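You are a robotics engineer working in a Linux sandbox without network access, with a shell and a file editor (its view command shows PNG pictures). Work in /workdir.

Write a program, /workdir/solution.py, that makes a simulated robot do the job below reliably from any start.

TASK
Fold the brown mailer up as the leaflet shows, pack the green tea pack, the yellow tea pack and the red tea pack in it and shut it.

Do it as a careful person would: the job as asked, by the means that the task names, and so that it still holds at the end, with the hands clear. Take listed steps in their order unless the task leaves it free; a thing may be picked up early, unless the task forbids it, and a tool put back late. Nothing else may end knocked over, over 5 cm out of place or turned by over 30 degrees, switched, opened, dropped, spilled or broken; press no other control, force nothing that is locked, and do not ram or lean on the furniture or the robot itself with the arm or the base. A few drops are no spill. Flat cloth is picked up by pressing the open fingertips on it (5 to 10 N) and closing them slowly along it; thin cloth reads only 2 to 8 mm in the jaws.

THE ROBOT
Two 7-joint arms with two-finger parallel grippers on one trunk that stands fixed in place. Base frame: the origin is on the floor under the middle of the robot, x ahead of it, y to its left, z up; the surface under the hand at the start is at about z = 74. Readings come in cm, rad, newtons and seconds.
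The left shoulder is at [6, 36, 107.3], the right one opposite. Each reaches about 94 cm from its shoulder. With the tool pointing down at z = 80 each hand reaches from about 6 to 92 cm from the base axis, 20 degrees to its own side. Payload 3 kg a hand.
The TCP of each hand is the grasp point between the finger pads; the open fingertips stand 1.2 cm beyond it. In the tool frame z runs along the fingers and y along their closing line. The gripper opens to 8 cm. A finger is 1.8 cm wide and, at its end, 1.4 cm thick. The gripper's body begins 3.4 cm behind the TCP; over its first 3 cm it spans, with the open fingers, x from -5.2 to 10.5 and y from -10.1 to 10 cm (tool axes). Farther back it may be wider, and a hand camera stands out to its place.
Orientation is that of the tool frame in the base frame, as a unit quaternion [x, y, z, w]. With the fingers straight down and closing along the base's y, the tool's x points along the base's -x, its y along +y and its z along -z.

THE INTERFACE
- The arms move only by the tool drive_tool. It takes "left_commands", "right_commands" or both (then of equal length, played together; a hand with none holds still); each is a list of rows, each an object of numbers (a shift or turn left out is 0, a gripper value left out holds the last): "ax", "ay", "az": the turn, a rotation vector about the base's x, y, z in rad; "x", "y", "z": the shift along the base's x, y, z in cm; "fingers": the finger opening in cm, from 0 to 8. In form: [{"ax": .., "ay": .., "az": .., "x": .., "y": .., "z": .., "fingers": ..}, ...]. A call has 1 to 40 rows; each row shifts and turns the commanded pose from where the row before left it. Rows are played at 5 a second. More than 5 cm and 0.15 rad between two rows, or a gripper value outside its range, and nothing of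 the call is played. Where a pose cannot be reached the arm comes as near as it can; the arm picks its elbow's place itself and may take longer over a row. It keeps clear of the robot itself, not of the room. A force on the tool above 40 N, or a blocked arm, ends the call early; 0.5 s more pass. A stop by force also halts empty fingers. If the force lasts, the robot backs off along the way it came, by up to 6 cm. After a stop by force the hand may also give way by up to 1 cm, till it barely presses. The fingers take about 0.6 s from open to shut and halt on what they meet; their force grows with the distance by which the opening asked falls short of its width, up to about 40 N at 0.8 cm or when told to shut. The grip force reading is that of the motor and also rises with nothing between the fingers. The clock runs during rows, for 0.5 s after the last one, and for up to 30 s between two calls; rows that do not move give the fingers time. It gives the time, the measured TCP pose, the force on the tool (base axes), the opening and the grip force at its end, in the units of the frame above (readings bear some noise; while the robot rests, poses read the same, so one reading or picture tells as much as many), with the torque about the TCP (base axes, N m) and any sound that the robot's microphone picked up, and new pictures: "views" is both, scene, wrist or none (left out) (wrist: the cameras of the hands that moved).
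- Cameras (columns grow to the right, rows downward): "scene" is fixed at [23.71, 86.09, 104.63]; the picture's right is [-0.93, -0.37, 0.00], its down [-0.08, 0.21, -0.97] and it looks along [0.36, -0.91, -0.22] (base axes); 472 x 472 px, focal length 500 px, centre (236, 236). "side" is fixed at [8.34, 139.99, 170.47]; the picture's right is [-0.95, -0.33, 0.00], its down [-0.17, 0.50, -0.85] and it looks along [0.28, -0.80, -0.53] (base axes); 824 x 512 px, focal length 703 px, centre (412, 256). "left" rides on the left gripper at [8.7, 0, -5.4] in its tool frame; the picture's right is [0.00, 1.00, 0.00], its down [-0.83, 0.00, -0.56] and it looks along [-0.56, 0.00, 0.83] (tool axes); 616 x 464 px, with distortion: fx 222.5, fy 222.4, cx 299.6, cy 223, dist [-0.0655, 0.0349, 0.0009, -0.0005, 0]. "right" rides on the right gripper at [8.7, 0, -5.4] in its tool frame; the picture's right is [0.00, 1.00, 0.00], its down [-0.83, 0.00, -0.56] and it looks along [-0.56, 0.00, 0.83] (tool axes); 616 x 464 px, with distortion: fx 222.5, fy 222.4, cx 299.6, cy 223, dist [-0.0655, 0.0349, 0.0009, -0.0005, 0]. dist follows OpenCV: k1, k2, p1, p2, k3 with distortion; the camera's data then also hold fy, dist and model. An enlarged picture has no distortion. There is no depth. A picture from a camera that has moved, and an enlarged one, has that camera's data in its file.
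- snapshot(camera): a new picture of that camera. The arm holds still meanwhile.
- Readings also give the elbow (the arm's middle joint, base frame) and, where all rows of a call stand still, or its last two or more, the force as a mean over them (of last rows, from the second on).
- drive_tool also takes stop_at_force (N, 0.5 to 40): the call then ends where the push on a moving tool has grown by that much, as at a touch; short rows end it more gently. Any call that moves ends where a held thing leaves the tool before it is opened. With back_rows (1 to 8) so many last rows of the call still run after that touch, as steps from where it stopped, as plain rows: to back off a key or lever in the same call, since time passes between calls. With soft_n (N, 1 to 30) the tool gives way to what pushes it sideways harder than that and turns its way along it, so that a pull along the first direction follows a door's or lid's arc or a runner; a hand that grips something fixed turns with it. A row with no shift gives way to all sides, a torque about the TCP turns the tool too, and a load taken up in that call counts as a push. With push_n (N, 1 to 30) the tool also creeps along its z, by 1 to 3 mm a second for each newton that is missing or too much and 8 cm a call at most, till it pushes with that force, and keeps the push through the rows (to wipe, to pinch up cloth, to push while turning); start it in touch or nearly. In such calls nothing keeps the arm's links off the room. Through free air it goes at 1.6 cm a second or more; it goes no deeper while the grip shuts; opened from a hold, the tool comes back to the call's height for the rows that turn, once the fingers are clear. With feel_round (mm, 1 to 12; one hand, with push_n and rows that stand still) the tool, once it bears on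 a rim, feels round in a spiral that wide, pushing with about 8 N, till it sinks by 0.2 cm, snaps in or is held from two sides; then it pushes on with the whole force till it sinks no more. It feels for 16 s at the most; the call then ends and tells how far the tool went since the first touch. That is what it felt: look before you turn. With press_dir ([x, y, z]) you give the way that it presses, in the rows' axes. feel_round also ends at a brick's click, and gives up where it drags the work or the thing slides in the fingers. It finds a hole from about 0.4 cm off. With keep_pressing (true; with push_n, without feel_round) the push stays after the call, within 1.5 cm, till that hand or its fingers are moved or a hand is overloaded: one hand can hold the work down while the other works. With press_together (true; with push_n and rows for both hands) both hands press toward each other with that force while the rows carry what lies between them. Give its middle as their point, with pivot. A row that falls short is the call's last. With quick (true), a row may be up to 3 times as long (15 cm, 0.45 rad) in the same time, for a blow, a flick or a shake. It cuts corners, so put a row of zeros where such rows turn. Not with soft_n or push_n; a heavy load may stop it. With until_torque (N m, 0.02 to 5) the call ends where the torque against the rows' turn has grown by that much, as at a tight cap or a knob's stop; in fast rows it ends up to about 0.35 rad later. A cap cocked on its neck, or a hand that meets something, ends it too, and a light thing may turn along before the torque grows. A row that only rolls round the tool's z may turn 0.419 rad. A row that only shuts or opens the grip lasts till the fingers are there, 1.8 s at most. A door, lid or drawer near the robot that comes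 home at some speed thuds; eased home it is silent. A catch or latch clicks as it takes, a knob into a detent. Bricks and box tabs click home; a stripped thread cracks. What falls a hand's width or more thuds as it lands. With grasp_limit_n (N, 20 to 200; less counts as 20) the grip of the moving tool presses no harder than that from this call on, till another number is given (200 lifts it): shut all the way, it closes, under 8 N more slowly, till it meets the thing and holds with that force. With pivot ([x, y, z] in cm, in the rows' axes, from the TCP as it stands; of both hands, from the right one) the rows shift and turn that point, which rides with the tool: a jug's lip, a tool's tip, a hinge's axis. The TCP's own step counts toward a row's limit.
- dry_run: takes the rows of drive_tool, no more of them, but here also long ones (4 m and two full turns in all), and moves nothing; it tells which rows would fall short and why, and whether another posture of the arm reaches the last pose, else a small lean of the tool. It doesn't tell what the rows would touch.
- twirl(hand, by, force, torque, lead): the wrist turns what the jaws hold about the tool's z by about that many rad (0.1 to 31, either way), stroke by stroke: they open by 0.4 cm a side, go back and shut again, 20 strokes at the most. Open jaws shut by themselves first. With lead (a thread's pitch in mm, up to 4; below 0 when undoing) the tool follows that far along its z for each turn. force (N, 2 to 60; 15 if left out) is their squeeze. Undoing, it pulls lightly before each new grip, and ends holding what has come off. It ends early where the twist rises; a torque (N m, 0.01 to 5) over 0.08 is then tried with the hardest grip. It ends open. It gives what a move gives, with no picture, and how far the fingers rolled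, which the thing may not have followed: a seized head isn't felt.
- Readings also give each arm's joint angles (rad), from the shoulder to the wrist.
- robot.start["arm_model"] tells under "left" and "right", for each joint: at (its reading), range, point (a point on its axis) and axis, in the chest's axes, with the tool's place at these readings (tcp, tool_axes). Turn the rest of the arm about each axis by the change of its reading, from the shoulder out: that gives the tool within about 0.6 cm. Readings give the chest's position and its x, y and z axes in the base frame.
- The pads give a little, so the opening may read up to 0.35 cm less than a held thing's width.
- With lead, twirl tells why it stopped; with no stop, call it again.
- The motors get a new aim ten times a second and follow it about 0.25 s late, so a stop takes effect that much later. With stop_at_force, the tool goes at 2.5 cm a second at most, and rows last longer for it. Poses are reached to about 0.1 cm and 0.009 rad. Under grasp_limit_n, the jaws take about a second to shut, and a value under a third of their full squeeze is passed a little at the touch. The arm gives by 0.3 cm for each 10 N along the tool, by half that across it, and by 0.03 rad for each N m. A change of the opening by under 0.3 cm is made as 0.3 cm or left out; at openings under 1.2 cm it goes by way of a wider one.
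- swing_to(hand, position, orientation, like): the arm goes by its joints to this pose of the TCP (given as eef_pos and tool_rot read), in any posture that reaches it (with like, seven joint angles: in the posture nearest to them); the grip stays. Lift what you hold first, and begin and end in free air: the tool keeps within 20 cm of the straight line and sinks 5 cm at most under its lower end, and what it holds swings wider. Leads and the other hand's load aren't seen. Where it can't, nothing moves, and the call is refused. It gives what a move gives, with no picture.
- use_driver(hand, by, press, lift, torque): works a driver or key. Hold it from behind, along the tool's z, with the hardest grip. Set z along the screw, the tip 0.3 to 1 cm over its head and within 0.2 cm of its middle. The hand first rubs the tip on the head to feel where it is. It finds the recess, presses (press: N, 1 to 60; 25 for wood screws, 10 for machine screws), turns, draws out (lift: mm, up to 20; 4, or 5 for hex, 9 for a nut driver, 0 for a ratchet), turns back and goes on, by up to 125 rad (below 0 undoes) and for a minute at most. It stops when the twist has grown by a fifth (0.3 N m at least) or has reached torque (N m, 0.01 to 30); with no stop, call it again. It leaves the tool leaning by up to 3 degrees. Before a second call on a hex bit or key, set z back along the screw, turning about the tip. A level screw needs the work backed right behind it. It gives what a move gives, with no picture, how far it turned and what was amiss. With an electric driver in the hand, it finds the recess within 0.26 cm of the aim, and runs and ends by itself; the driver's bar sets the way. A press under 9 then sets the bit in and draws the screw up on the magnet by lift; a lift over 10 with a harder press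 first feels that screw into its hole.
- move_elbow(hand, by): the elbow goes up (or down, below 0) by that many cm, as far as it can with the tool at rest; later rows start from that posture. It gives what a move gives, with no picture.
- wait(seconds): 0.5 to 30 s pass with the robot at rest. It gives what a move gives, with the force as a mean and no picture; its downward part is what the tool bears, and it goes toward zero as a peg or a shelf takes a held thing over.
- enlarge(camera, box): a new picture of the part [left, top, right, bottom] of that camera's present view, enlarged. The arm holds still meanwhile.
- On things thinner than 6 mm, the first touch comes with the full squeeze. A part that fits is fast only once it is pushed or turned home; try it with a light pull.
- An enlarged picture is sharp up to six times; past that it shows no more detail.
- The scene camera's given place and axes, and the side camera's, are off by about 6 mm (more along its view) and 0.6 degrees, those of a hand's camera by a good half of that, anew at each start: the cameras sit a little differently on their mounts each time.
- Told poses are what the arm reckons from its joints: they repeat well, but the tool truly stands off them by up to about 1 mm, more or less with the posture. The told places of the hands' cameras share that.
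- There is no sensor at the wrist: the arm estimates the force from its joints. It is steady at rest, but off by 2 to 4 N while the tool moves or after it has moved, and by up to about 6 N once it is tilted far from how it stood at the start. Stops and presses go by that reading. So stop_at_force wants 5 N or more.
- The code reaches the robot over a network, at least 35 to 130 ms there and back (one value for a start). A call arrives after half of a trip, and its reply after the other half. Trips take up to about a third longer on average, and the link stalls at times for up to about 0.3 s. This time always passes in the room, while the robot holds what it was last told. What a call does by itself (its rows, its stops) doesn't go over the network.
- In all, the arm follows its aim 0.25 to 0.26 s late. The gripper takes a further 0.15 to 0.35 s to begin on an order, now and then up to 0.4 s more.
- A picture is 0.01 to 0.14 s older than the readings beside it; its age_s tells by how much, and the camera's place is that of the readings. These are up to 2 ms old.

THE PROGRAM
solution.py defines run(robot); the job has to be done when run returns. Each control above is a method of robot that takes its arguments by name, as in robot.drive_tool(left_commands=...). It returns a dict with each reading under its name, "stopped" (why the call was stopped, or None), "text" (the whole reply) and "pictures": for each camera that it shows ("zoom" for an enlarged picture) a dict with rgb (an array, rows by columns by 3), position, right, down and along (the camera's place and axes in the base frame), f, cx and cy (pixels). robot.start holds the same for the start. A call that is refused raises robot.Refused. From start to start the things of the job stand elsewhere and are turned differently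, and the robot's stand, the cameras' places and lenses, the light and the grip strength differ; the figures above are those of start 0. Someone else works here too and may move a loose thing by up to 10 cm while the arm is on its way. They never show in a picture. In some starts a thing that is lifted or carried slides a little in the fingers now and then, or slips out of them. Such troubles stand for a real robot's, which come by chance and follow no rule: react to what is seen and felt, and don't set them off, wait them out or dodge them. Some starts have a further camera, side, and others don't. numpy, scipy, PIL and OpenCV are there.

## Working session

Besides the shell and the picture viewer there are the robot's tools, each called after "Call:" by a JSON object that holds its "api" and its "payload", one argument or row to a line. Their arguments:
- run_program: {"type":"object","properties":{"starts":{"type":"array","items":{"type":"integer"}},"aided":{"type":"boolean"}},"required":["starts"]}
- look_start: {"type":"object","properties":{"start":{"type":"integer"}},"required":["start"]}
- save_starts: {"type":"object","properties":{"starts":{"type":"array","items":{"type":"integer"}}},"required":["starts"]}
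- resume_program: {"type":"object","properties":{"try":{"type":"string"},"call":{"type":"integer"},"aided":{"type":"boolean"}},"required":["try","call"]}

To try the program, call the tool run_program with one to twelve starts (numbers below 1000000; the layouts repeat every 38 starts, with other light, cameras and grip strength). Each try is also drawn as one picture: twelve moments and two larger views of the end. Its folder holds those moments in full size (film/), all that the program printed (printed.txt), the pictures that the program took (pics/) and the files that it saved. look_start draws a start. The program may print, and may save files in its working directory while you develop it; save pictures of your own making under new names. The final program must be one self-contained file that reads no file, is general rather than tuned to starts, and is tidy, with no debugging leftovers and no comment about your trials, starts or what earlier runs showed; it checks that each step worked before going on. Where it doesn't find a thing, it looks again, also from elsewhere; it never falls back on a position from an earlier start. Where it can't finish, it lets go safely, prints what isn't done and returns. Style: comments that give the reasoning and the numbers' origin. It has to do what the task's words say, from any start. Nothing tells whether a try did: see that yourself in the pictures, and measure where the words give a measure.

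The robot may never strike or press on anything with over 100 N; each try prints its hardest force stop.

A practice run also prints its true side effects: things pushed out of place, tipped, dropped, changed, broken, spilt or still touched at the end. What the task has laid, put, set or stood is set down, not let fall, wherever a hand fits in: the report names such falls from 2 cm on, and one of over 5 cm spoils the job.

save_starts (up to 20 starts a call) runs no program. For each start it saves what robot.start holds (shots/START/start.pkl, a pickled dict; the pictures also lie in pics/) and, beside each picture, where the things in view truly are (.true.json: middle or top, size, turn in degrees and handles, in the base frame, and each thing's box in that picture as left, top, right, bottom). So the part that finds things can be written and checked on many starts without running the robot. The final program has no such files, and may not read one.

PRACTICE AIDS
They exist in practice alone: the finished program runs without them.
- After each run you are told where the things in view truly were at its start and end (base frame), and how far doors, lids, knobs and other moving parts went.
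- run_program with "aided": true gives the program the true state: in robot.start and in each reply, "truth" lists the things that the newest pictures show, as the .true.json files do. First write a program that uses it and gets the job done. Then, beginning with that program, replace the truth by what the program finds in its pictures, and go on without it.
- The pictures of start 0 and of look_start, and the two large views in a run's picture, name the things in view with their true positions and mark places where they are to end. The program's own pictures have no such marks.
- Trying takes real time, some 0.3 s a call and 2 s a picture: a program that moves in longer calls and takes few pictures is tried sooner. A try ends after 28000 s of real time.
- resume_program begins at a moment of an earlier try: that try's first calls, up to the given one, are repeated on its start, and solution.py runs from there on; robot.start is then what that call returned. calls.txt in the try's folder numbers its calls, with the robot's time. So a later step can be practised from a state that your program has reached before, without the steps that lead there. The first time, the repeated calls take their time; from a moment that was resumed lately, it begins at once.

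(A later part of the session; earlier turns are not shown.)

```bash
cd /workdir && sed -n 1,520p solution.py
```

```text
"""Fold the mailer from its flat blank, pack the three tea packs in it and shut it.

The hand cameras find everything by laying a jointed model of the mailer on the
outline of its colour. The work then goes: packs out of the way, blank slid to where
both arms reach it, ears, front and back wall, side walls with their tabs, packs,
wings, tuck and lid. A crease keeps about 58 % of the angle it was held at, so
whatever has to stand by itself is overbent first.

Lengths are in cm, angles in degrees and forces in N.
"""
from collections import Counter
from contextlib import suppress
from functools import partial
from itertools import product

import cv2
import numpy as np
from scipy.ndimage import map_coordinates
from scipy.optimize import brentq, least_squares
from scipy.spatial.transform import Rotation as Rot

HANDS = ('left', 'right')
TABLE = 74.0
EX, EY, EZ = np.eye(3)

# The gripper. Where the robot's description has no figure, it is read off the pictures.
TIP = np.array([0, 0, 1.2])     # middle of the fingertips in the tool frame
FINGER = 1.35                   # thickness of a fingertip
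PALM = 4.6                      # from the fingertips to the gripper's body
NEAREST, REACH = 35, 77         # level distances from the shoulder that suit the fingers straight down

# The mailer, measured on top views of the blank. Its frame has the origin under the
# middle of the floor, X along the long side and Y toward the lid.
HALF = 0.15                     # half the card's thickness
SIDE_X, WALL_Y = 9.83, 5.91     # creases round the floor
INNER_X = 9.0                   # the faces of the rolled side walls
EAR_X, EAR_LENGTH = 9.48, 5.47  # the ears' creases, and from there to their ends
SIDE_LENGTH = 12.07             # outer wall, top strip and inner wall lying flat
WING_X = 8.72                   # the wings' creases
LID_LENGTH, TUCK_LENGTH = 11.44, 5.16
LID_HINGE = np.array([0, WALL_Y, 5.94])             # with the back wall upright
BLANK_MIDDLE, BLANK_RADIUS = (0, 4.9, 0), 24.4      # the circle round the flat blank

PACKS = ('green', 'yellow', 'red')
PACK_SIZE = (4.0, 7.6, 3.0)


class Trouble(Exception):
    """A step did not work out; the text says how."""


# ---------------------------------------------------------------- geometry

def vec(*v):
    return np.array(v, float)


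def unit(v):
    return np.asarray(v, float) / np.linalg.norm(v)


def sind(a):
    return np.sin(np.radians(a))


def cosd(a):
    return np.cos(np.radians(a))


def wrap(a):
    return (a + 180) % 360 - 180


def turn(axis, angle):
    return Rot.from_rotvec(unit(axis) * np.radians(angle))


def steps(a, b, size):
    return np.linspace(a, b, 1 + max(1, int(np.ceil(abs(b - a) / size))))


def path(*stops, size=3):
    """Tuples on the straight legs between these, without the first."""
    stops = np.array(stops, float)
    return [a + (b - a) * t for a, b in zip(stops, stops[1:])
            for t in steps(0, 1, size / max(1e-3, abs(b - a).max()))[1:]]


def to_segment(p, a, b):
    """Distance, seen from above, of a point from the segment a-b."""
    p, d = np.subtract(p[:2], a[:2]), np.subtract(b[:2], a[:2])
    return np.linalg.norm(p - d * np.clip(p @ d / max(d @ d, 1e-9), 0, 1))


def tool(camera, lean=0, toward=None):
    """Fingers down with the hand's camera on this side; then the wrist leans that way, or toward."""
    x = unit(camera)
    upright = Rot.from_matrix(np.c_[x, np.cross(x, EZ), -EZ])
    return turn(np.cross(EZ, camera if toward is None else toward), lean) * upright


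def hand_at(side):
    """The hand that works on the mailer's right (+1) or left (-1) side."""
    return 'right' if side > 0 else 'left'


def other(hand):
    return 'right' if hand == 'left' else 'left'


class Frame:
    def __init__(self, origin, rotation):
        self.p, self.R = np.asarray(origin, float), rotation

    @staticmethod
    def flat(x, y, yaw):
        return Frame((x, y, TABLE), turn(EZ, yaw))

    @property
    def yaw(self):
        x = self.R.apply(EX)
        return np.degrees(np.arctan2(x[1], x[0]))

    def __call__(self, points):
        return self.p + self.R.apply(points)

    def local(self, points):
        return self.R.inv().apply(points - self.p)

    def about(self, point, axis, angle):
        R = self.R * turn(axis, angle)
        return Frame(self(point) - R.apply(point), R)

    def at(self, point, R, tool_point=TIP, opening=None):
        """The waypoint that brings a point of the tool to a point of this frame."""
        R = self.R * R
        return self(point) - R.apply(tool_point), R, opening


ORIGIN = Frame((0, 0, 0), Rot.identity())


def wall_frame(F, sy, angle):
    """The front (-1) or back (+1) wall raised from flat."""
    return F.about((0, sy * WALL_Y, HALF), sy * EX, angle)


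def mailer(angles):
    """The mailer's panels, each a frame and the corners of a convex slab in it.

    A crease that is not in angles lies flat.
    """
    panels = []

    def add(F, outline, sx=1, sy=1):
        panels.append((F, vec(*[(sx * x, sy * y, z) for x, y in outline for z in (0, 2 * HALF)])))

    def both(half):
        return half + [(-x, y) for x, y in half]

    def fold(F, crease, side, x):
        return F.about((side * x, 0, HALF), -side * EY, angles.get(crease, 0))

    walls = {sy: wall_frame(ORIGIN, sy, angles.get(('wall', sy), 0)) for sy in (-1, 1)}
    lid = walls[1].about((0, 11.7, HALF), EX, angles.get('lid', 0))
    tuck = lid.about((0, 23.14, HALF), EX, angles.get('tuck', 0))
    add(ORIGIN, both([(SIDE_X, -WALL_Y), (SIDE_X, WALL_Y)]))
    add(lid, both([(WING_X, 11.7), (WING_X, 23.14)]))
    add(tuck, both([(8.2, 23.14), (8.15, 26.5), (7.75, 27.45), (7.1, 28.05), (6, 28.3)]))
    for s in (-1, 1):
        add(walls[s], both([(EAR_X, WALL_Y), (EAR_X, 11.7)]), 1, s)
        for sy in (-1, 1):
            add(fold(walls[sy], ('ear', s, sy), s, EAR_X),
                [(EAR_X, 6.15), (14.95, 6.15), (14.95, 9.9), (12.5, 11.3), (EAR_X, 11.45)], s, sy)
        add(fold(lid, ('wing', s), s, WING_X),
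            [(WING_X, 12), (10.2, 12.6), (11.2, 13.4), (12.4, 15), (13.5, 16.8), (13.5, 20.8), (WING_X, 22.5)], s)
        F = ORIGIN
        for name, x0, y0, x1, y1 in (('outer', SIDE_X, 6, 15.63, 6), ('top', 15.63, 5.55, 16.31, 5.55),
                                     ('inner', 16.31, 5.55, 21.95, 5.3)):
            F = fold(F, (name, s), s, x0)
            add(F, [(x0, -y0), (x0, y0), (x1, -y1), (x1, y1)], s)
    return panels


def block(size):
    """A pack as a model of one slab; its sizes take the place of the angles."""
    return [(ORIGIN, vec(*product((-0.5, 0.5), (-0.5, 0.5), (0, 1))) * [size[k] for k in 'xyz'])]


# ---------------------------------------------------------------- moving

def home(hand):
    """Where a hand waits and turns its wrist: clear of the other, its camera on the whole table."""
    side = 1 if hand == 'left' else -1
    return vec(49, 31 * side, TABLE + 33), tool(vec(-cosd(30), side * sind(30), 0), -12), 8


# Joint angles of either arm at home, worked out from the arm's model: the elbow straight up,
# 19 cm outward and 19 cm inward.
ELBOW_UP = (0.06, -0.23, 0.08, 2.29, -0.06, 1.27, -0.36)
ELBOW_OUT = (-1.6, 0.74, 1.97, 2.24, -0.66, 1.52, 0.17)
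ELBOW_IN = (-1.21, -0.7, 1.17, 2.26, 0.51, 1.41, -0.86)


def shifted(waypoint, by):
    return (waypoint[0] + by, *waypoint[1:])


def raised(waypoint, by):
    return shifted(waypoint, by * EZ)


def nearest(way, p):
    return int(np.argmin([np.linalg.norm(waypoint[0] - p) for waypoint in way]))


class Arms:
    """Both arms, driven by waypoints (place, rotation, opening); None keeps what is there."""

    def __init__(self, robot):
        self.robot, self.reading = robot, robot.start
        chest, axes = vec(*robot.start['chest position']), vec(*robot.start['chest axes'])
        model = robot.start['arm_model']
        self.shoulder = {h: chest + vec(*model[h]['point'][0]) @ axes for h in HANDS}
        self.wrist_range = {h: np.degrees(model[h]['range'][6]) for h in HANDS}
        self.aim = {h: self.pose(h) for h in HANDS}
        self.clicks = 0

    def call(self, name, **arguments):
        try:
            reply = getattr(self.robot, name)(**arguments)
        except self.robot.Refused as refusal:
            raise Trouble(f'{name} was refused: {refusal}')
        if 'left_eef_pos' in reply:
            self.reading = reply
            self.clicks += sum(line.count('click') for line in reply['text'].split('\n') if line.startswith('heard'))
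        return reply

    def pose(self, hand):
        return vec(*self.reading[hand + '_eef_pos']), Rot.from_quat(self.reading[hand + '_tool_rot'])

    def opening(self, hand):
        return self.reading[hand + '_opening']

    def reach(self, hand, p):
        return np.linalg.norm(np.subtract(p[:2], self.shoulder[hand][:2]))

    def wait(self, seconds):
        self.call('wait', seconds=seconds)

    def rows(self, ways, step, swing):
        """The rows that take the hands through their waypoints in step, and where they end."""
        rows, now = {h: [] for h in ways}, {h: self.aim[h] for h in ways}
        for i in range(max(map(len, ways.values()))):
            legs = {}
            for h, way in ways.items():
                p, R, opening = (*way[min(i, len(way) - 1)], None)[:3]
                p, R = now[h][0] if p is None else p, now[h][1] if R is None else R
                legs[h] = (p - now[h][0], (R * now[h][1].inv()).as_rotvec(), opening)
                now[h] = (p, R)
            n = max(1, *(int(np.ceil(max(np.linalg.norm(d) / step, np.linalg.norm(r) / swing) - 1e-6))
                         for d, r, _ in legs.values()))
            for h, (d, r, opening) in legs.items():
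                row = dict(zip(('x', 'y', 'z', 'ax', 'ay', 'az'), map(float, np.r_[d, r] / n)))
                if opening is not None:
                    row['fingers'] = float(opening)
                rows[h] += [row] * n
        return rows, now

    def go(self, ways, step=3.0, swing=0.13, rest=1, feel=False, **options):
        """Drive {hand: waypoint or list of them} at step cm and swing rad a row.

        A stop is trouble, unless the move is meant to feel for something: then it gives False.
        """
        ways = {h: w if isinstance(w, list) else [w] for h, w in ways.items()}
        rows, end = self.rows(ways, step, swing)
        rows = {h + '_commands': r + [{'x': 0.0}] * rest for h, r in rows.items()}
        for i in range(0, len(next(iter(rows.values()))), 40):
            reply = self.call('drive_tool', **{k: r[i:i + 40] for k, r in rows.items()}, **options)
            why = reply['stopped'] or ('out of reach' in reply['text'] and 'a pose was out of reach')
            if why:
                # After a stop the robot counts on from the measured poses of both hands.
                self.aim = {h: self.pose(h) for h in HANDS}
                if 'left the tool' in why and all(self.opening(h) > 2.5 for h in ways):
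                    # Card that has touched both open jaws counts as held; losing it does no harm.
                    return self.go({h: w[nearest(w, self.aim[h][0]):] for h, w in ways.items()},
                                   step, swing, rest, feel, **options)
                if feel and reply['stopped']:
                    return False
                raise Trouble(why)
        self.aim.update(end)
        for h in ways:      # a wrist at its stop falls short without a word
            if (self.pose(h)[1] * end[h][1].inv()).magnitude() > 0.12:
                raise Trouble(f'the {h} wrist cannot turn as it should')
        return True

    def resync(self, hand):
        """In free air, count on from where the hand is: under a heavy load the robot lets its aim creep."""
        if np.linalg.norm(self.pose(hand)[0] - self.aim[hand][0]) > 0.25:
            self.aim[hand] = self.pose(hand)[0], self.aim[hand][1]

    def grip(self, hand, opening):
        # Only ever with the arm still: jaws that close on yielding card in a move read as a lost load.
        rows = [{'fingers': float(opening)}] * 5
        if self.call('drive_tool', **{hand + '_commands': rows})['stopped']:
            self.aim = {h: self.pose(h) for h in HANDS}
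            raise Trouble(self.reading['stopped'])

    def holds_card(self, hand):
        return 0.12 < self.opening(hand) < 0.9      # empty jaws read 0, one ply of card 0.26

    def pinch(self, hand, what):
        self.grip(hand, 0)
        if not self.holds_card(hand):
            raise Trouble(f'the {hand} hand has not got the {what}')

    def lift(self, hands, height):
        ways = {h: (vec(*self.aim[h][0][:2], TABLE + height), None)
                for h in hands if self.aim[h][0][2] < TABLE + height - 0.1}
        if ways:
            self.go(ways)

    def winding(self, hand, p, R):
        """How the tool gets from its aim to this pose with the last joint staying in its range.

        Gives the tilt, the twist about the fingers and that joint's angle in the end. The joint
        has to make up for the shoulder's turn too, and counts the other way in the left arm.
        """
        p0, R0 = self.aim[hand]
        z0, z1 = R0.apply(EZ), R.apply(EZ)
        axis = np.cross(z0, z1)
        tilt = Rot.from_rotvec(axis / max(np.linalg.norm(axis), 1e-9) * np.arctan2(np.linalg.norm(axis), z0 @ z1))
        twist = np.degrees(((tilt * R0).inv() * R).as_rotvec()[2])
        sense = 1 if hand == 'left' else -1
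        joint = np.degrees(self.reading[hand + '_joint angles'][6]) \
            - sense * (twist + self.bearing(hand, p) - self.bearing(hand, p0))
        turns = np.round((joint - self.wrist_range[hand].mean()) / 360)
        return tilt, twist + sense * 360 * turns, joint - 360 * turns

    def bearing(self, hand, p):
        d = p - self.shoulder[hand]
        return np.degrees(np.arctan2(d[1], d[0]))

    def wrist_room(self, hand, way):
        """How far the last joint stays from its stops along these waypoints."""
        joint = np.unwrap([self.winding(hand, *w[:2])[2] for w in way], period=360)
        low, high = self.wrist_range[hand]
        return min(joint.min() - low, high - joint.max())

    def flight(self, hand, waypoint):
        """Waypoints of a straight move through free air, the wrist turning the way it can."""
        p, R, opening = waypoint
        p0, R0 = self.aim[hand]
        tilt, twist, _ = self.winding(hand, p, R)
        return [(p0 + (p - p0) * t, Rot.from_rotvec(tilt.as_rotvec() * t) * R0 * turn(EZ, twist * t), opening)
                for t in steps(0, 1, 1 / 6)[1:]]

    def reachable(self, ways):
        """The robot's own verdict on going from home through these waypoints, both hands at once."""
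        rows, _ = self.rows({h: self.flight(h, (home(h)[0], way[0][1], None)) + [raised(way[0], 8)] + way
                             for h, way in ways.items()}, 100, 3)
        return 'fall short' not in self.call('dry_run', **{h + '_commands': r for h, r in rows.items()})['text']

    def fly(self, ways):
        self.go({h: self.flight(h, w) for h, w in ways.items()}, step=4.8, swing=0.148, rest=2)
        for h in ways:
            self.resync(h)

    def settle(self, hand, posture=ELBOW_UP):
        """At home, put the arm into a known posture; the elbow wanders as the rows add up."""
        if abs(np.subtract(self.reading[hand + '_joint angles'], posture)).max() > 0.12:
            p, R, _ = home(hand)
            self.call('swing_to', hand=hand, position=p.tolist(), orientation=R.as_quat().tolist(), like=list(posture))
            self.aim[hand] = p, R


# ---------------------------------------------------------------- seeing

class Camera:
    """What is learnt about a hand camera: the bare table's tone, and how it sits off its told place."""

    def __init__(self):
        self.table_tone = None
        self.mount = np.zeros(6)


class View:
    """One picture of a hand camera, freed of its distortion."""

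    def __init__(self, picture, camera, hand_frame, opening):
        self.camera = camera
        self.p = vec(*picture['position'])
        self.axes = np.c_[picture['right'], picture['down'], picture['along']]
        self.f = vec(picture['f'], picture['fy'])
        self.c = vec(picture['cx'], picture['cy']) - 0.5    # counted from the first pixel's middle
        lens = vec((self.f[0], 0, self.c[0]), (0, self.f[1], self.c[1]), (0, 0, 1)), vec(*picture['dist'])
        rgb = cv2.GaussianBlur(cv2.undistort(picture['rgb'], *lens).astype('f4'), (0, 0), 0.8)
        # Ratios of the channels tell the colour whatever the light; the 4 tames the grain in the dark.
        r, g, b = np.moveaxis(np.log(rgb + 4), 2, 0)
        self.tone = np.dstack([r - b, r - g, g])
        self.clipped = rgb[..., 0] > 248    # overexposed card runs out of red first, and looks yellowish
        self.masks = {}
        # The picture's lower part shows the gripper itself, here as boxes a little too large.
        own = [vec(*product((-6, 2.4), (-11, 11), (-3.5, -8)))]
        own += [vec(*[(x * wide, s * (opening / 2 + y), z) for x in (-1, 1)
                      for wide, back, z in ((1.2, 1.8, 1.5), (1.6, 3.3, -3.4)) for y in (-0.3, back)])
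                for s in (-1, 1)]
        self.free = cv2.erode(cv2.undistort(np.ones(r.shape, 'u1'), *lens), np.ones((5, 5)), borderValue=0)
        self.free[self.render(hand_frame, [(ORIGIN, corners) for corners in own]) > 0] = 0

    def inside(self, points, mount=None):
        """Points of the base frame in the camera's own."""
        mount = self.camera.mount if mount is None else mount
        return ((points - self.p) @ self.axes - mount[:3]) @ Rot.from_rotvec(mount[3:]).as_matrix()

    def project(self, points, mount=None):
        q = self.inside(points, mount)
        return q[..., :2] / np.maximum(q[..., 2:], 0.5) * self.f + self.c

    def sample(self, image, pixels, unseen=0.0):
        """The image at these pixels; unseen where they are off the picture or on the gripper."""
        u, v = np.moveaxis(np.rint(pixels).astype(int), -1, 0)
        seen = (u >= 0) & (u < image.shape[1]) & (v >= 0) & (v < image.shape[0])
        u, v = u * seen, v * seen
        return np.where(seen & (self.free[v, u] > 0), image[v, u], unseen)

    def learn_table_tone(self):
        """Most of the middle of the table is bare, and nothing on it is both as bright and as grey."""
        pixels = self.project(ground(np.arange(52, 76), np.arange(-50, 51))).reshape(-1, 2)
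        tone = np.stack([self.sample(self.tone[..., i], pixels, np.nan) for i in range(3)], 1)
        tone = tone[tone[:, 2] > np.nanpercentile(tone[:, 2], 80) - 0.3]
        self.camera.table_tone = np.median(tone[tone[:, 0] < np.percentile(tone[:, 0], 25) + 0.1], 0)

    def mask(self, colour):
        """1 where the picture has this colour, with soft edges.

        Against the table, log(red/blue) and log(red/green) are 0.30 and 0.14 on the card (up to
        twice that inside the box), 1.2 and 0.16 on yellow, 0.8 and 0.8 on red, -0.25 and -0.55
        on green. The limits lie about half way, so that edges stay where they are.
        """
        if colour not in self.masks:
            a, b, light = np.moveaxis(self.tone - self.camera.table_tone, 2, 0)
            found = {'table': (a > -0.1) & (a < 0.16) & (abs(b) < 0.08) & (abs(light + 0.1) < 0.45),
                     'brown': (a > 0.16) & (a < 0.8) & (b < 0.4)
                     & np.where(self.clipped, a > 0.22, (b > 0.05) & (b > 0.25 * a)),
                     'yellow': (a > 0.6) & (b < 0.25 * a),
                     'red': (b > 0.38) & (b > 0.65 * a),
                     'green': (b < -0.25) & (b < 1.2 * a)}[colour]
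            found = cv2.medianBlur(found.astype('u1'), 3) * self.free
            if colour in PACKS:     # one convex patch, with the print on it filled in
                joined = cv2.morphologyEx(found, cv2.MORPH_CLOSE, np.ones((5, 5)))
                patches = cv2.findContours(joined, cv2.RETR_EXTERNAL, cv2.CHAIN_APPROX_SIMPLE)[0]
                found = np.zeros_like(found)
                for patch in sorted(patches, key=cv2.contourArea)[-1:]:
                    if cv2.contourArea(patch) > 30:
                        cv2.fillConvexPoly(found, cv2.convexHull(patch), 1)
            self.masks[colour] = cv2.GaussianBlur(found.astype('f4'), (0, 0), 0.8)
        return self.masks[colour]

    def hull(self, F, panel):
        """A slab's corners that bound its picture, in order, and their pixels; cut off 1 cm from the lens."""
        G, corners = panel
        depth = self.inside(F(G(corners)))[:, 2] - 1
        i, j = np.nonzero((depth > 0)[:, None] & (depth <= 0))
        cut = corners[i] + (corners[j] - corners[i]) * (depth[i] / (depth[i] - depth[j]))[:, None]
        corners = np.r_[corners[depth > 0], cut]
        if not len(corners):
            return corners, corners[:, :2]
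        pixels = self.project(F(G(corners)))
        order = cv2.convexHull(pixels.astype('f4'), returnPoints=False)[:, 0]
        return corners[order], pixels[order]

    def render(self, F, panels):
        image = np.zeros(self.tone.shape[:2], 'u1')
        for panel in panels:
            pixels = self.hull(F, panel)[1]
            if len(pixels):
                cv2.fillConvexPoly(image, np.rint(pixels * 16).astype('i4'), 1, shift=4)
        return image

    def overlap(self, F, panels, colour):
        """What the model and the colour have in common, as a share of all that either covers."""
        both = self.render(F, panels) * self.free, self.mask(colour)
        return np.minimum(*both).sum() / max(1, np.maximum(*both).sum())

    def edges(self, F, panels, colour, reach):
        """Points on the model's outline, and where within reach of each the colour really ends.

        Gives for those that found an edge: their panel, their place in it, the edge's pixel and
        the outward normal in cm a pixel; then the number of points that were in sight.
        """
        index, points, normals = [], [], []
        for k, panel in enumerate(panels):
            corners, pixels = self.hull(F, panel)
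            for a, b, d in zip(corners, np.roll(corners, -1, 0), np.roll(pixels, -1, 0) - pixels):
                if np.linalg.norm(d) > 3:
                    for t in steps(0, 1, 0.4 / np.linalg.norm(b - a))[1:-1]:
                        index.append(k)
                        points.append(a + (b - a) * t)
                        normals.append(unit((d[1], -d[0])))
        index, points, normals = np.array(index, int), np.reshape(points, (-1, 3)), np.reshape(normals, (-1, 2))
        placed = place(F, panels, index, points)
        pixels, scale = self.project(placed), self.f[0] / self.inside(placed)[:, 2:]
        # Not on the outline are edges with more of the model beyond them, and the slits between panels.
        # Card that is seen edge-on is left out too, as glare swallows it.
        model = self.render(F, panels)
        keep = np.all([self.sample(model, pixels + normals * np.sign(d) * np.maximum(abs(d) * scale, 2), 1) == (d < 0)
                       for d in (-0.5, 0.2, 0.5, 0.8)] + [self.sample(self.free, pixels - 4 * normals) > 0], 0)
        index, points, pixels, normals, scale = (x[keep] for x in (index, points, pixels, normals, scale))
        offsets = np.linspace(-reach, reach, 41)
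        line = pixels[:, None] + offsets[:, None] * (normals * scale)[:, None]
        level = map_coordinates(self.mask(colour), [line[..., 1], line[..., 0]], order=1, mode='nearest') - 0.5
        ends = (level[:, :-1] > 0) & (level[:, 1:] <= 0)
        rows, k = np.arange(len(index)), np.where(ends, abs(offsets[:-1]), np.inf).argmin(1)
        share = level[rows, k] / np.maximum(level[rows, k] - level[rows, k + 1], 1e-6)
        edge = line[rows, k] + share[:, None] * (line[rows, k + 1] - line[rows, k])
        return (*(x[ends[rows, k]] for x in (index, points, edge, normals / scale)), len(index))


def ground(xs, ys, height=0):
```

```bash
cd /workdir && sed -n 520,1010p solution.py
```

```text
def ground(xs, ys, height=0):
    """A grid of points on the table."""
    return np.stack(np.broadcast_arrays(vec(*xs)[:, None], vec(*ys), TABLE + height), -1)


def place(F, panels, index, points):
    """Points given in the frames of their panels, in the base frame."""
    R, p = vec(*[G.R.as_matrix() for G, _ in panels]), vec(*[G.p for G, _ in panels])
    return (np.einsum('nij,nj->ni', R[index], points) + p[index]) @ F.R.as_matrix().T + F.p


def candidates(views, panels, colour, xs, ys, yaws):
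    """Poses on a grid at which most of the model falls on its colour: the best of some turns, best first."""
    points = np.vstack([G(share * V + (1 - share) * V.mean(0))[::2] for G, V in panels for share in (0.85, 0.4)])
    grid = ground(xs, ys).reshape(-1, 1, 3)

    def cover(yaw):
        seen = [v.sample(v.mask(colour), v.project(grid + turn(EZ, yaw).apply(points)), np.nan) for v in views]
        return np.nan_to_num(np.fmax.reduce(seen), nan=0.7).mean(1)

    score = vec(*map(cover, yaws))
    best = score.max(1)
    peaks = [i for i in np.argsort(-best) if best[i] >= max(best[i - 1], best[(i + 1) % len(best)])]
    return [Frame.flat(*grid[score[i].argmax(), 0, :2], yaws[i]) for i in peaks[:5]]


def fit(views, model, angles, colour, F, loose=(), cameras=()):
    """Slide and turn a model on the table till its outline lies on the colour's edges.

    The loose angles and the mounts of the cameras are fitted along. Gives the frame, the
    angles and the share of the outline that was found within 0.25 cm.
    """
    first = np.r_[F.p[:2], F.yaw, [angles.get(k, 0) for k in loose], [m for c in cameras for m in c.mount]]
    # What keeps values in place that the pictures say little about: an edge point is good to
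    # 0.1 cm, a mount to 0.3 cm and 0.006 rad by the robot's description.
    spread = np.r_[3, 3, 10, [10] * len(loose), ([0.3] * 3 + [0.006] * 3) * len(cameras)]
    expected = np.r_[first[:3 + len(loose)], np.zeros(6 * len(cameras))]
    rigid = model(angles)

    def unpack(x):
        bent = {**angles, **dict(zip(loose, x[3:]))}
        mounts = dict(zip(cameras, x[3 + len(loose):].reshape(-1, 6)))
        return Frame.flat(*x[:3]), bent, model(bent) if loose else rigid, mounts

    def misses(x, edges):
        G, _, panels, mounts = unpack(x)
        return np.concatenate([((v.project(place(G, panels, index, points), mounts.get(v.camera)) - edge) * normals).sum(1)
                               for v, (index, points, edge, normals, _) in zip(views, edges)])

    x = first
    for reach in (2.0, 1.2, 0.6, 0.5):
        F, _, panels, _ = unpack(x)
        edges = [v.edges(F, panels, colour, reach) for v in views]
        x = least_squares(lambda x: np.r_[misses(x, edges), 0.1 * (x - expected) / spread], x,
                          loss='cauchy', f_scale=reach / 4, x_scale=spread, max_nfev=12).x
        F, angles_now, _, mounts = unpack(x)
        for camera, mount in mounts.items():
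            camera.mount = mount
    return F, angles_now, (abs(misses(x, edges)) < 0.25).sum() / max(20, sum(e[-1] for e in edges))


class Job(Arms):
    """The arms together with what their cameras have found out."""

    def __init__(self, robot):
        super().__init__(robot)
        self.cameras = {h: Camera() for h in HANDS}
        self.F = None           # the mailer's frame
        self.angles = {}        # its creases
        self.packs = {}         # colour: (frame, sizes)
        self.table = None       # near edge, leaflet's foot, right edge, left edge
        self.load = None        # the hand that carries a pack, and the way it has come
        self.views = []         # the newest pictures of the whole mailer
        self.tried = Counter()  # how often each way of taking hold has been chosen

    def view(self, hand):
        picture = self.call('snapshot', camera=hand)['pictures'][hand]
        view = View(picture, self.cameras[hand], Frame(*self.pose(hand)), self.opening(hand))
        if view.camera.table_tone is None:
            view.learn_table_tone()
        return view

    def ceiling(self):
        """The TCP's height at which the fingers pass over the mailer as it stands."""
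        return 4 + max(6, *(G(V)[:, 2].max() for G, V in mailer(self.angles)))

    def park(self, hands=HANDS):
        hands = [h for h in hands if np.linalg.norm(self.aim[h][0] - home(h)[0]) > 0.5
                 or (self.aim[h][1] * home(h)[1].inv()).magnitude() > 0.05]
        if hands:
            self.lift(hands, self.ceiling())
            # Hands that are near each other part before they turn, and one that stood aside comes last.
            inner = [h for h in hands if abs(self.aim[h][0][1]) < abs(home(h)[0][1])] or hands
            self.go({h: (self.aim[h][0] + 0.6 * (home(h)[0] - self.aim[h][0]), None) for h in inner}, step=4.8)
            self.fly({h: home(h) for h in hands})
            for h in hands:
                self.settle(h)

    def hover(self, ways):
        """Bring the hands over these waypoints; wrists that have far to turn do so at home."""
        tops = {h: raised(w, max(0, TABLE + self.ceiling() - w[0][2])) for h, w in ways.items()}
        turning = [h for h in ways if abs(self.winding(h, *tops[h][:2])[1]) > 25]
        self.lift(ways, self.ceiling())
        if turning:
            self.park(turning)
            self.fly({h: (home(h)[0], *tops[h][1:]) for h in turning})
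        self.fly(tops)

    def approach(self, ways):
        """Go to waypoints by the mailer, making sure on the way that nobody has moved it."""
        self.hover(ways)
        self.confirm(ways)
        self.go(ways)
        self.confirm(ways)

    def confirm(self, hands):
        """Nine tenths of the outline show where they should; after a shift by 3 cm 0.6 at most does."""
        edges = [self.view(h).edges(self.F, mailer(self.angles), 'brown', 0.7) for h in hands]
        if sum(len(e[0]) for e in edges) < 0.65 * max(1, sum(e[-1] for e in edges)):
            raise Trouble('the mailer is not where it was')

    def locate(self, views, loose=(), cameras=(), least=0.45):
        """Find the mailer where it was, or else anywhere on the middle of the table.

        A right fit finds 0.7 to 0.95 of the outline, a wrong one about 0.3.
        """
        tries = [fit(views, mailer, self.angles, 'brown', self.F, loose)] if self.F else []
        if not tries or tries[0][2] < 0.6:
            starts = candidates(views, mailer(self.angles), 'brown',
                                np.arange(34, 82, 2), np.arange(-30, 31, 2), np.arange(0, 360, 5))
            tries += [fit(views, mailer, self.angles, 'brown', F, loose) for F in starts]
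        F, angles, share = max(tries, key=lambda t: t[2])
        if cameras:
            F, angles, share = fit(views, mailer, angles, 'brown', F, loose, cameras)
        if share < least:
            raise Trouble('the mailer is not to be seen as it should be')
        self.F, self.angles = F, angles

    def measure(self, crease, choices):
        """Take for a crease the angle that explains the newest pictures best.

        A panel's outline shifts by some 10 pixels a degree, unless it stands before other card.
        One pixel a degree then decides for the angle that it should have.
        """
        def wrong(angle):
            panels = mailer({**self.angles, crease: angle})
            return sum((abs(v.render(self.F, panels) - v.mask('brown')) * v.free).sum() for v in self.views) \
                + abs(angle - self.angles.get(crease, 0))

        self.angles[crease] = min(choices, key=wrong)
        return self.angles[crease]

    def search(self, find, views):
        """Call find with these pictures from home, and as long as it fails, with new ones from further out."""
        for forward, outward in ((14, 0), (0, 16), (14, 16)):
            with suppress(Trouble):
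                return find(views)
            self.fly({h: (p + (forward, outward * np.sign(p[1]), 0), R, 8) for h in HANDS for p, R, _ in [home(h)]})
            views = [self.view(h) for h in HANDS]
            self.fly({h: home(h) for h in HANDS})
        return find(views)

    def look(self, sprung=(), cameras=()):
        """Take the hands home and find the mailer from there, with the creases that have sprung back."""
        self.park()
        self.views = [self.view(h) for h in HANDS]
        for crease in sprung:
            self.measure(crease, range(0, 95, 5))
        self.search(lambda views: self.locate(views, sprung, cameras), self.views)

    def face(self):
        """New pictures of the standing mailer, whose lid the fingers hide from home."""
        self.park()
        outward = {'left': vec(-sind(25), cosd(25), 0), 'right': vec(-sind(25), -cosd(25), 0)}
        self.fly({h: (vec(54, 0, TABLE + 33) + 27 * d, tool(d, 25), 8) for h, d in outward.items()})
        self.views = [self.view(h) for h in HANDS]
        self.fly({h: home(h) for h in HANDS})

    def survey(self):
        """Find the mailer and the table, and how the cameras really sit.

        Their told places would put the blank off by half a centimetre. That error turns with the
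        hand, so pictures of the blank from three sides give it away.
        """
        self.F, cameras = None, list(self.cameras.values())
        self.look(cameras=cameras)
        views, middle = list(self.views), self.F(BLANK_MIDDLE)
        middle = vec(np.clip(middle[0], 48, 60), np.clip(middle[1], -8, 8), TABLE)
        for bearing, height in ((100, 24), (55, 30)):
            outward = {'left': vec(cosd(bearing), sind(bearing), 0), 'right': vec(cosd(bearing), -sind(bearing), 0)}
            self.fly({h: (middle + 19 * d + height * EZ, tool(d), 8) for h, d in outward.items()})
            views += [self.view(h) for h in HANDS]
        self.locate(views, cameras=cameras, least=0.75)
        self.find_table()

    def find_table(self):
        xs, ys = np.arange(22, 112), np.arange(-80, 81)
        grid = ground(xs, ys)
        bare, brown = (np.max([v.sample(v.mask(c), v.project(grid)) for v in self.views], 0) > 0.5
                       for c in ('table', 'brown'))
        near = np.argmax(bare[:, abs(ys) < 50].mean(1) > 0.3)
        across = bare[near + 3:near + 45].mean(0) > 0.3
        right, left = (s * min(abs(ys[(s * ys > 45) & ~across]), default=80) for s in (-1, 1))
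        # The leaflet's paper looks like the table, but its lowest drawings are brown. They are seen
        # about 3 cm behind its foot.
        blank = np.max([v.sample(cv2.dilate(v.render(self.F, mailer(self.angles)), np.ones((7, 7))), v.project(grid))
                        for v in self.views], 0) > 0
        drawings = cv2.erode((brown & ~blank).astype('u1'), np.ones((3, 3)))[:, abs(ys) < 35].any(1)
        far = min(xs[drawings & (xs > xs[near] + 30)] - 4, default=None)
        if far is None:
            raise Trouble('the leaflet is not to be seen')
        self.table = (xs[near], far, right, left)

    def find_pack(self, colour, views):
        """Fit a pack on the table, on whichever face it lies; gives its frame and its sizes in that."""
        view = max(views, key=lambda v: v.mask(colour).sum())
        rows, columns = np.nonzero(view.mask(colour) > 0.5)
        if not len(rows):
            raise Trouble(f'the {colour} pack is not to be seen')
        ray = view.axes @ np.r_[(vec(columns.mean(), rows.mean()) - view.c) / view.f, 1]
        x, y, _ = view.p + ray * (TABLE + 1.5 - view.p[2]) / ray[2]
        wide, long, high = PACK_SIZE
        tries = [fit([view], block, dict(zip('xyz', sizes)), colour, Frame.flat(x, y, yaw))
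                 for sizes in (PACK_SIZE, (high, long, wide), (wide, high, long)) for yaw in (0, 45, 90, 135)]
        F, sizes, share = max(tries, key=lambda t: t[2] + 0.1 * (t[1]['z'] == high))
        if share < 0.6:
            raise Trouble(f'the {colour} pack is not to be seen clearly')
        self.packs[colour] = F, sizes
        return F, sizes


# ---------------------------------------------------------------- packs

def pack_grip(job, hand, F, sizes):
    """Jaws across a pack's narrow side, the fingertips 1.45 cm down it."""
    p = F((0, 0, sizes['z'] - 1.45 + TIP[2]))
    R = max((F.R * tool(s * EY) for s in (-1, 1)),
            key=lambda R: min(40, job.wrist_room(hand, [(p, R)])) - abs(job.winding(hand, p, R)[1]) / 10)
    # Outside the upright reach the wrist leans toward it.
    lean = np.interp(job.reach(hand, p), (NEAREST - 8, NEAREST, REACH - 1, REACH + 10), (-16, 0, 0, 28))
    return p, turn(np.cross(p - job.shoulder[hand], EZ), lean) * R, sizes['x'] + 1.5


def take_pack(job, colour, aside=(0, 0, 0)):
    """Pick a pack up from the table, coming down that far aside of it; gives the hand and where it took hold."""
    F, sizes = job.packs[colour]
    hand = min(HANDS, key=lambda h: job.reach(h, F.p))
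    for _ in range(4):
        # Look from close above, and again if the pack was not quite where the hand was going.
        above = shifted(raised(pack_grip(job, hand, F, sizes), 6), aside)
        job.fly({hand: raised(above, 6)})
        job.go({hand: above})
        before = F
        F, sizes = job.find_pack(colour, [job.view(hand)])
        if np.linalg.norm(F.p - before.p) < 1 and abs(wrap(2 * (F.yaw - before.yaw))) < 20:
            break
    grip = pack_grip(job, hand, F, sizes)
    job.go({hand: shifted(raised(grip, 2.5), aside)})
    job.go({hand: [raised(grip, 2.5), grip]}, step=1, stop_at_force=15)
    job.grip(hand, 0)
    # It may have been moved since that look. The mailer has 1.9 cm to spare at either end of it.
    view = job.view(hand)
    off = max(range(-3, 4), key=lambda y: view.overlap(Frame(F((0, y, 0)), F.R), block(sizes), colour))
    if abs(job.opening(hand) - sizes['x']) > 0.5 or abs(off) > 1:
        job.grip(hand, job.opening(hand) + 1)
        raise Trouble(f'the {hand} hand has not got the {colour} pack by its middle')
    job.load = (hand, [grip[:2]])
    return hand, grip[:2]


def carry(job, way, step=3.0):
    """Move the pack in hand, keeping its trail for a way back."""
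    hand, trail = job.load
    trail += [w[:2] for w in way]
    job.go({hand: way}, step=step)
    if job.opening(hand) < 2:
        raise Trouble('the pack has slipped out of the fingers')


def lower(job, hand, waypoint):
    """Let the pack down till it stands; it may have slid in the fingers. Gives how high up that was."""
    job.go({hand: raised(waypoint, 1.5)}, step=1)
    job.go({hand: raised(waypoint, -0.3)}, step=0.15, feel=True, stop_at_force=7)
    return job.pose(hand)[0][2] - waypoint[0][2]


def release(job, hand):
    job.grip(hand, job.opening(hand) + 0.36)
    job.load = None
    job.go({hand: raised(job.aim[hand], 2.7)}, step=1)


def in_the_way(job, p):
    """Whether a pack there would be met by the blank as it slides and turns, or by the fingers later."""
    G = work_frame(job)
    X, Y, _ = G.local(p)
    swept = min(to_segment(p, a, b) for a, b in ((job.F(BLANK_MIDDLE), turning_place(job)),
                                                 (turning_place(job), G(BLANK_MIDDLE))))
    return swept < BLANK_RADIUS + 6 or (abs(X) < 36.5 and -8 < Y < 7) or (abs(X) < 18 and Y < 0) \
        or not NEAREST < min(job.reach(h, p) for h in HANDS) < REACH - 1


def set_aside(job, colour):
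    """Put a pack on the nearest free place that is out of the way and within easy reach."""
    near, _, right, left = job.table
    here = job.packs[colour][0].p
    others = [F.p for c, (F, _) in job.packs.items() if c != colour]
    places = sorted(ground(np.arange(near + 8, 80), np.arange(right + 7, left - 6)).reshape(-1, 3),
                    key=lambda p: np.linalg.norm(p - here))
    there = next((p for p in places if p[1] * here[1] > 0 and all(np.linalg.norm(p - o) > 10.5 for o in others)
                  and not any(in_the_way(job, p + 1.5 * d) for d in (EX, -EX, EY, -EY))), None)
    if there is None:
        raise Trouble(f'there is no room to put the {colour} pack aside')
    hand, grip = take_pack(job, colour)
    here = job.packs[colour][0].p       # it may have been moved meanwhile
    down = (grip[0] + there - here, grip[1])
    # As low as it can go, so that a pack that slips does not tumble.
    height = 4.5 if any(to_segment(o, here, there) < 10 for o in others) else 1.5
    carry(job, [raised(grip, height), raised(down, height)])
    lower(job, hand, down)
    release(job, hand)


def in_box(F, X, z, Y=0, opening=None):
    return F.at((X, Y, z), tool(-EY), TIP, opening)


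def put_in(job, colour, X):
    """Lay a pack in the mailer, this far right of its middle."""
    # Within 24 cm of that middle, where a pack may have slipped out, the gripper would come down on a wing.
    F = job.F
    lies = F.local(job.packs[colour][0].p)[0]
    aside = F.R.apply(EX) * np.sign(lies) * max(0, 24 - abs(lies))
    hand, grip = take_pack(job, colour, aside)
    side = 1 if hand == 'right' else -1
    tips = grip[0][2] - TABLE - TIP[2] + 2 * HALF      # the fingertips' height with the pack on the floor
    carry(job, [raised(grip, 1.5), shifted(raised(grip, 4.5), aside)])
    # Low over the table and in front of the lid's wing, then up beside the wall and over it.
    carry(job, job.flight(hand, in_box(F, 27 * side, tips + 4.2, 2.5)))
    job.confirm([other(hand)])
    carry(job, [in_box(F, 17 * side, tips + 4.2), in_box(F, 15 * side, tips + 7.4), in_box(F, X, tips + 7.4)])
    if lower(job, hand, in_box(F, X, tips)) > 1.3:
        raise Trouble(f'something in the mailer is in the way of the {colour} pack')
    release(job, hand)


def widest_gap(job, colours):
    """The ends of the widest free stretch of the mailer's floor, seen from above."""
    job.hover({'right': in_box(job.F, 0, 16, opening=8)})
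    view, xs = job.view('right'), steps(-INNER_X, INNER_X, 0.1)
    seen = sum(view.mask(c) for c in colours)
    # A place is taken where a pack's colour covers both its foot and its top.
    grid = [(X, Y, z) for X in xs for Y in range(-4, 6) for z in (0.5, 3.1)]
    taken = view.sample(seen, view.project(job.F(grid))).reshape(len(xs), -1, 2).min(2).max(1) > 0.5
    faces = np.r_[-INNER_X, xs[taken], INNER_X]
    i = np.diff(faces).argmax()
    return faces[i:i + 2]


def make_room(job, inside):
    """Clear the place for the next pack, from the left to the right; gives how far right of the middle it is.

    A pack with the fingers round it needs 3.65 cm to either side, and the fingers' backs keep it 4.75 cm
    from a side wall. The others are shoved just beyond that, where the opening jaws do not flick them,
    and no further, since the wings go down beside them.
    """
    F = job.F
    left, right = widest_gap(job, inside) if inside else (-INNER_X, INNER_X)
    X = -4.1 if left == -INNER_X else min(left + 3.8, 4.25) if right == INNER_X else 0
    shoves = [in_box(F, X + s * (3.85 - FINGER), 1.9) for s, face in ((-1, left), (1, right)) if s * (face - X) < 3.65]
    if shoves:
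        middle = np.clip((left + right) / 2, -5.9, 5.9)
        job.go({'right': [in_box(F, middle, 14, opening=0), in_box(F, middle, 7)]})
        job.go({'right': in_box(F, middle, 1.9)}, step=1, stop_at_force=10)
        job.go({'right': shoves + [in_box(F, X, 1.9)]}, step=0.25)
    return X


def is_inside(job, colour):
    """Whether the pack's colour is seen inside the mailer's walls."""
    room = [(ORIGIN, vec(*product((-INNER_X, INNER_X), (-5.8, 5.8), (0.3, 4.5))))]
    seen = [(v.mask(colour) * v.render(job.F, room)).sum() for v in job.views]
    return sum(seen) > max(30, 0.8 * sum(v.mask(colour).sum() for v in job.views))


# ---------------------------------------------------------------- the flat blank

# The left front ear stays flat till later, so that the left hand can hold the very end of the front wall.
EARS = ((1, -1), (1, 1), (-1, 1))


def work_frame(job):
    """Where both arms reach all of the mailer: its front toward the robot, turned 15 degrees so that
    the wrists pass each other, the box well on the table and the flat lid short of the leaflet."""
    near, far, _, _ = job.table
    return Frame.flat(min(max(51, near + 6.5), far - 30), 0, -105)


def turning_place(job):
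    """Where the blank's middle is while it turns: little of it over the table's edge, none at the leaflet."""
    near, far, _, _ = job.table
    return vec(min(max(55, near + 14), far - BLANK_RADIUS - 1), -1, TABLE)


class Flap:
    """Waypoints for the back of a finger at the free edge of a flap that lies flat."""

    def __init__(self, F, crease, side, length, camera=-1, opening=0):
        self.F, self.crease, self.out = F, vec(*crease, 0), side * EX
        self.length, self.camera, self.opening = length, camera * EY, opening

    def at(self, r, z, lean=-2):
        """The fingertip's outer edge r from the crease and z over the table, the wrist leaning outward."""
        edge = (self.opening / 2 + FINGER) * np.sign(tool(self.camera).apply(EY) @ -self.out)
        return self.F.at(self.crease + r * self.out + z * EZ, tool(self.camera, lean, self.out),
                         TIP + edge * EY, self.opening)

    def under(self, angle, r, lean, crease=(0, HALF)):
        """That edge against the underside of the flap as it stands at this angle."""
        return self.at(crease[0] + r * cosd(angle) + HALF * sind(angle),
                       crease[1] + r * sind(angle) - HALF * cosd(angle), lean)

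    def ready(self):
        return self.at(self.length + 0.7, 1)

    def raise_edge(self, job, hand, first, height):
        """No finger gets under flat card, but one that presses on its cut edge takes it up by friction.

        At first only the fingertip's corner bears on that 3 mm edge, and it soon slips. So a stroke to
        the height first and gently back leaves the edge standing up, where the flat of the finger meets it.
        """
        def stroke(heights, lead, squeeze):
            way = [self.at(np.sqrt(self.length ** 2 - (z + lead) ** 2) - squeeze - 0.06 * z, z) for z in heights]
            job.go({hand: way[0]}, step=0.12)
            job.go({hand: way})

        clear = self.length + 0.7
        job.go({hand: self.at(clear, -0.1)}, step=0.12, rest=2)
        self.crease[2] += job.pose(hand)[0][2] - self.at(0, 0)[0][2] - 0.03    # the table as this arm feels it
        job.go({hand: [self.at(clear, 0.1), self.at(clear - 0.1, 0)]})
        # 0.25 cm inside the edge's arc presses with some 5 N; from there on the blank gives way.
        stroke([*steps(0, first, 0.4), *steps(first, 1.4, 0.4)], 0, 0.25)
        job.go({hand: [self.at(clear, 1.4), self.at(clear, 0.12)]}, step=0.4)
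        stroke(steps(0.12, height, 0.4), 0.5, 0.45)


def room_for(job, hand, way):
    """The least margin, in cm or the like, to the arm's reach, its wrist's stops and the leaflet."""
    far = job.table[1]
    # The leaflet leans back, so only the fingers count in full.
    outermost = max(max(w[0][0] + 6, w[0][0] + 11 * w[1].apply(EX)[0] - 2, w[0][0] + 10 * abs(w[1].apply(EY)[0]))
                    for w in way)
    return min(min(REACH + 2 - job.reach(hand, w[0]) for w in way), job.wrist_room(hand, way) / 4 - 1,
               min(job.reach(hand, w[0]) - 30 for w in way), far + 2 - outermost)


def plan_ear(job, ears):
    """The ear to fold, with the hand for it and the other's hold on the blank, that leaves most room."""
    plans = []
    for (sx, sy), hand, camera, X, hold_camera in product(ears, HANDS, (-1, 1), (11.6, 16), (-1, 1)):
        flap = Flap(job.F, (sx * EAR_X, sy * 8.3), sx, EAR_LENGTH, camera)
        way = [flap.ready(), flap.under(158, 4.3, 10)]
        hold = job.F.at((-sx * X, 0, 0.02), tool(hold_camera * EY), TIP, 8)
        # Seen from above, each hand has to keep about 14 cm off the line of the other arm.
        apart = min(min(to_segment(w[0], job.shoulder[other(hand)], hold[0]),
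                        to_segment(hold[0], job.shoulder[hand], w[0])) for w in way)
        crossed = (hold[0] - way[1][0])[1] * (1 if hand == 'left' else -1) > 6
        room = min(room_for(job, hand, way), room_for(job, other(hand), [hold]), apart - 14, 4) - 10 * crossed
        key = (sx, sy, hand, camera)    # what has not worked once makes way for the next best
        plans.append((room - 0.1 * (camera + hold_camera) - 0.02 * X - 1.5 * job.tried[key], key, flap, way, hold))
    for _, key, flap, way, hold in sorted(plans, key=lambda plan: -plan[0])[:16]:
        if job.reachable({key[2]: way, other(key[2]): [hold]}):
            job.tried[key] += 1
            return key[:2], key[2], flap, hold
    raise Trouble('no hand can get at an ear')


def fold_ear(job, ears):
    """Bend one of these ears over to 158 degrees, from which it springs back to stand upright."""
    ear, hand, flap, hold = plan_ear(job, ears)
    holder = other(hand)
    job.approach({holder: raised(hold, 0.9), hand: flap.ready()})
    job.go({holder: hold}, step=0.1, rest=2)    # 0.3 cm into the card: some 10 N
    flap.raise_edge(job, hand, 1.9, 3.2)
    job.go({hand: [flap.under(a, np.interp(a, (45, 90), (4.8, 4.3)), np.interp(a, (45, 70), (2, 10)))
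                   for a in steps(45, 158, 6)]})
    job.wait(4)
    job.go({hand: [flap.under(a, 4.3, 10) for a in steps(158, 78, 10)] + [flap.at(2.5, 8, 10)]})
    job.angles['ear', *ear] = 90
```

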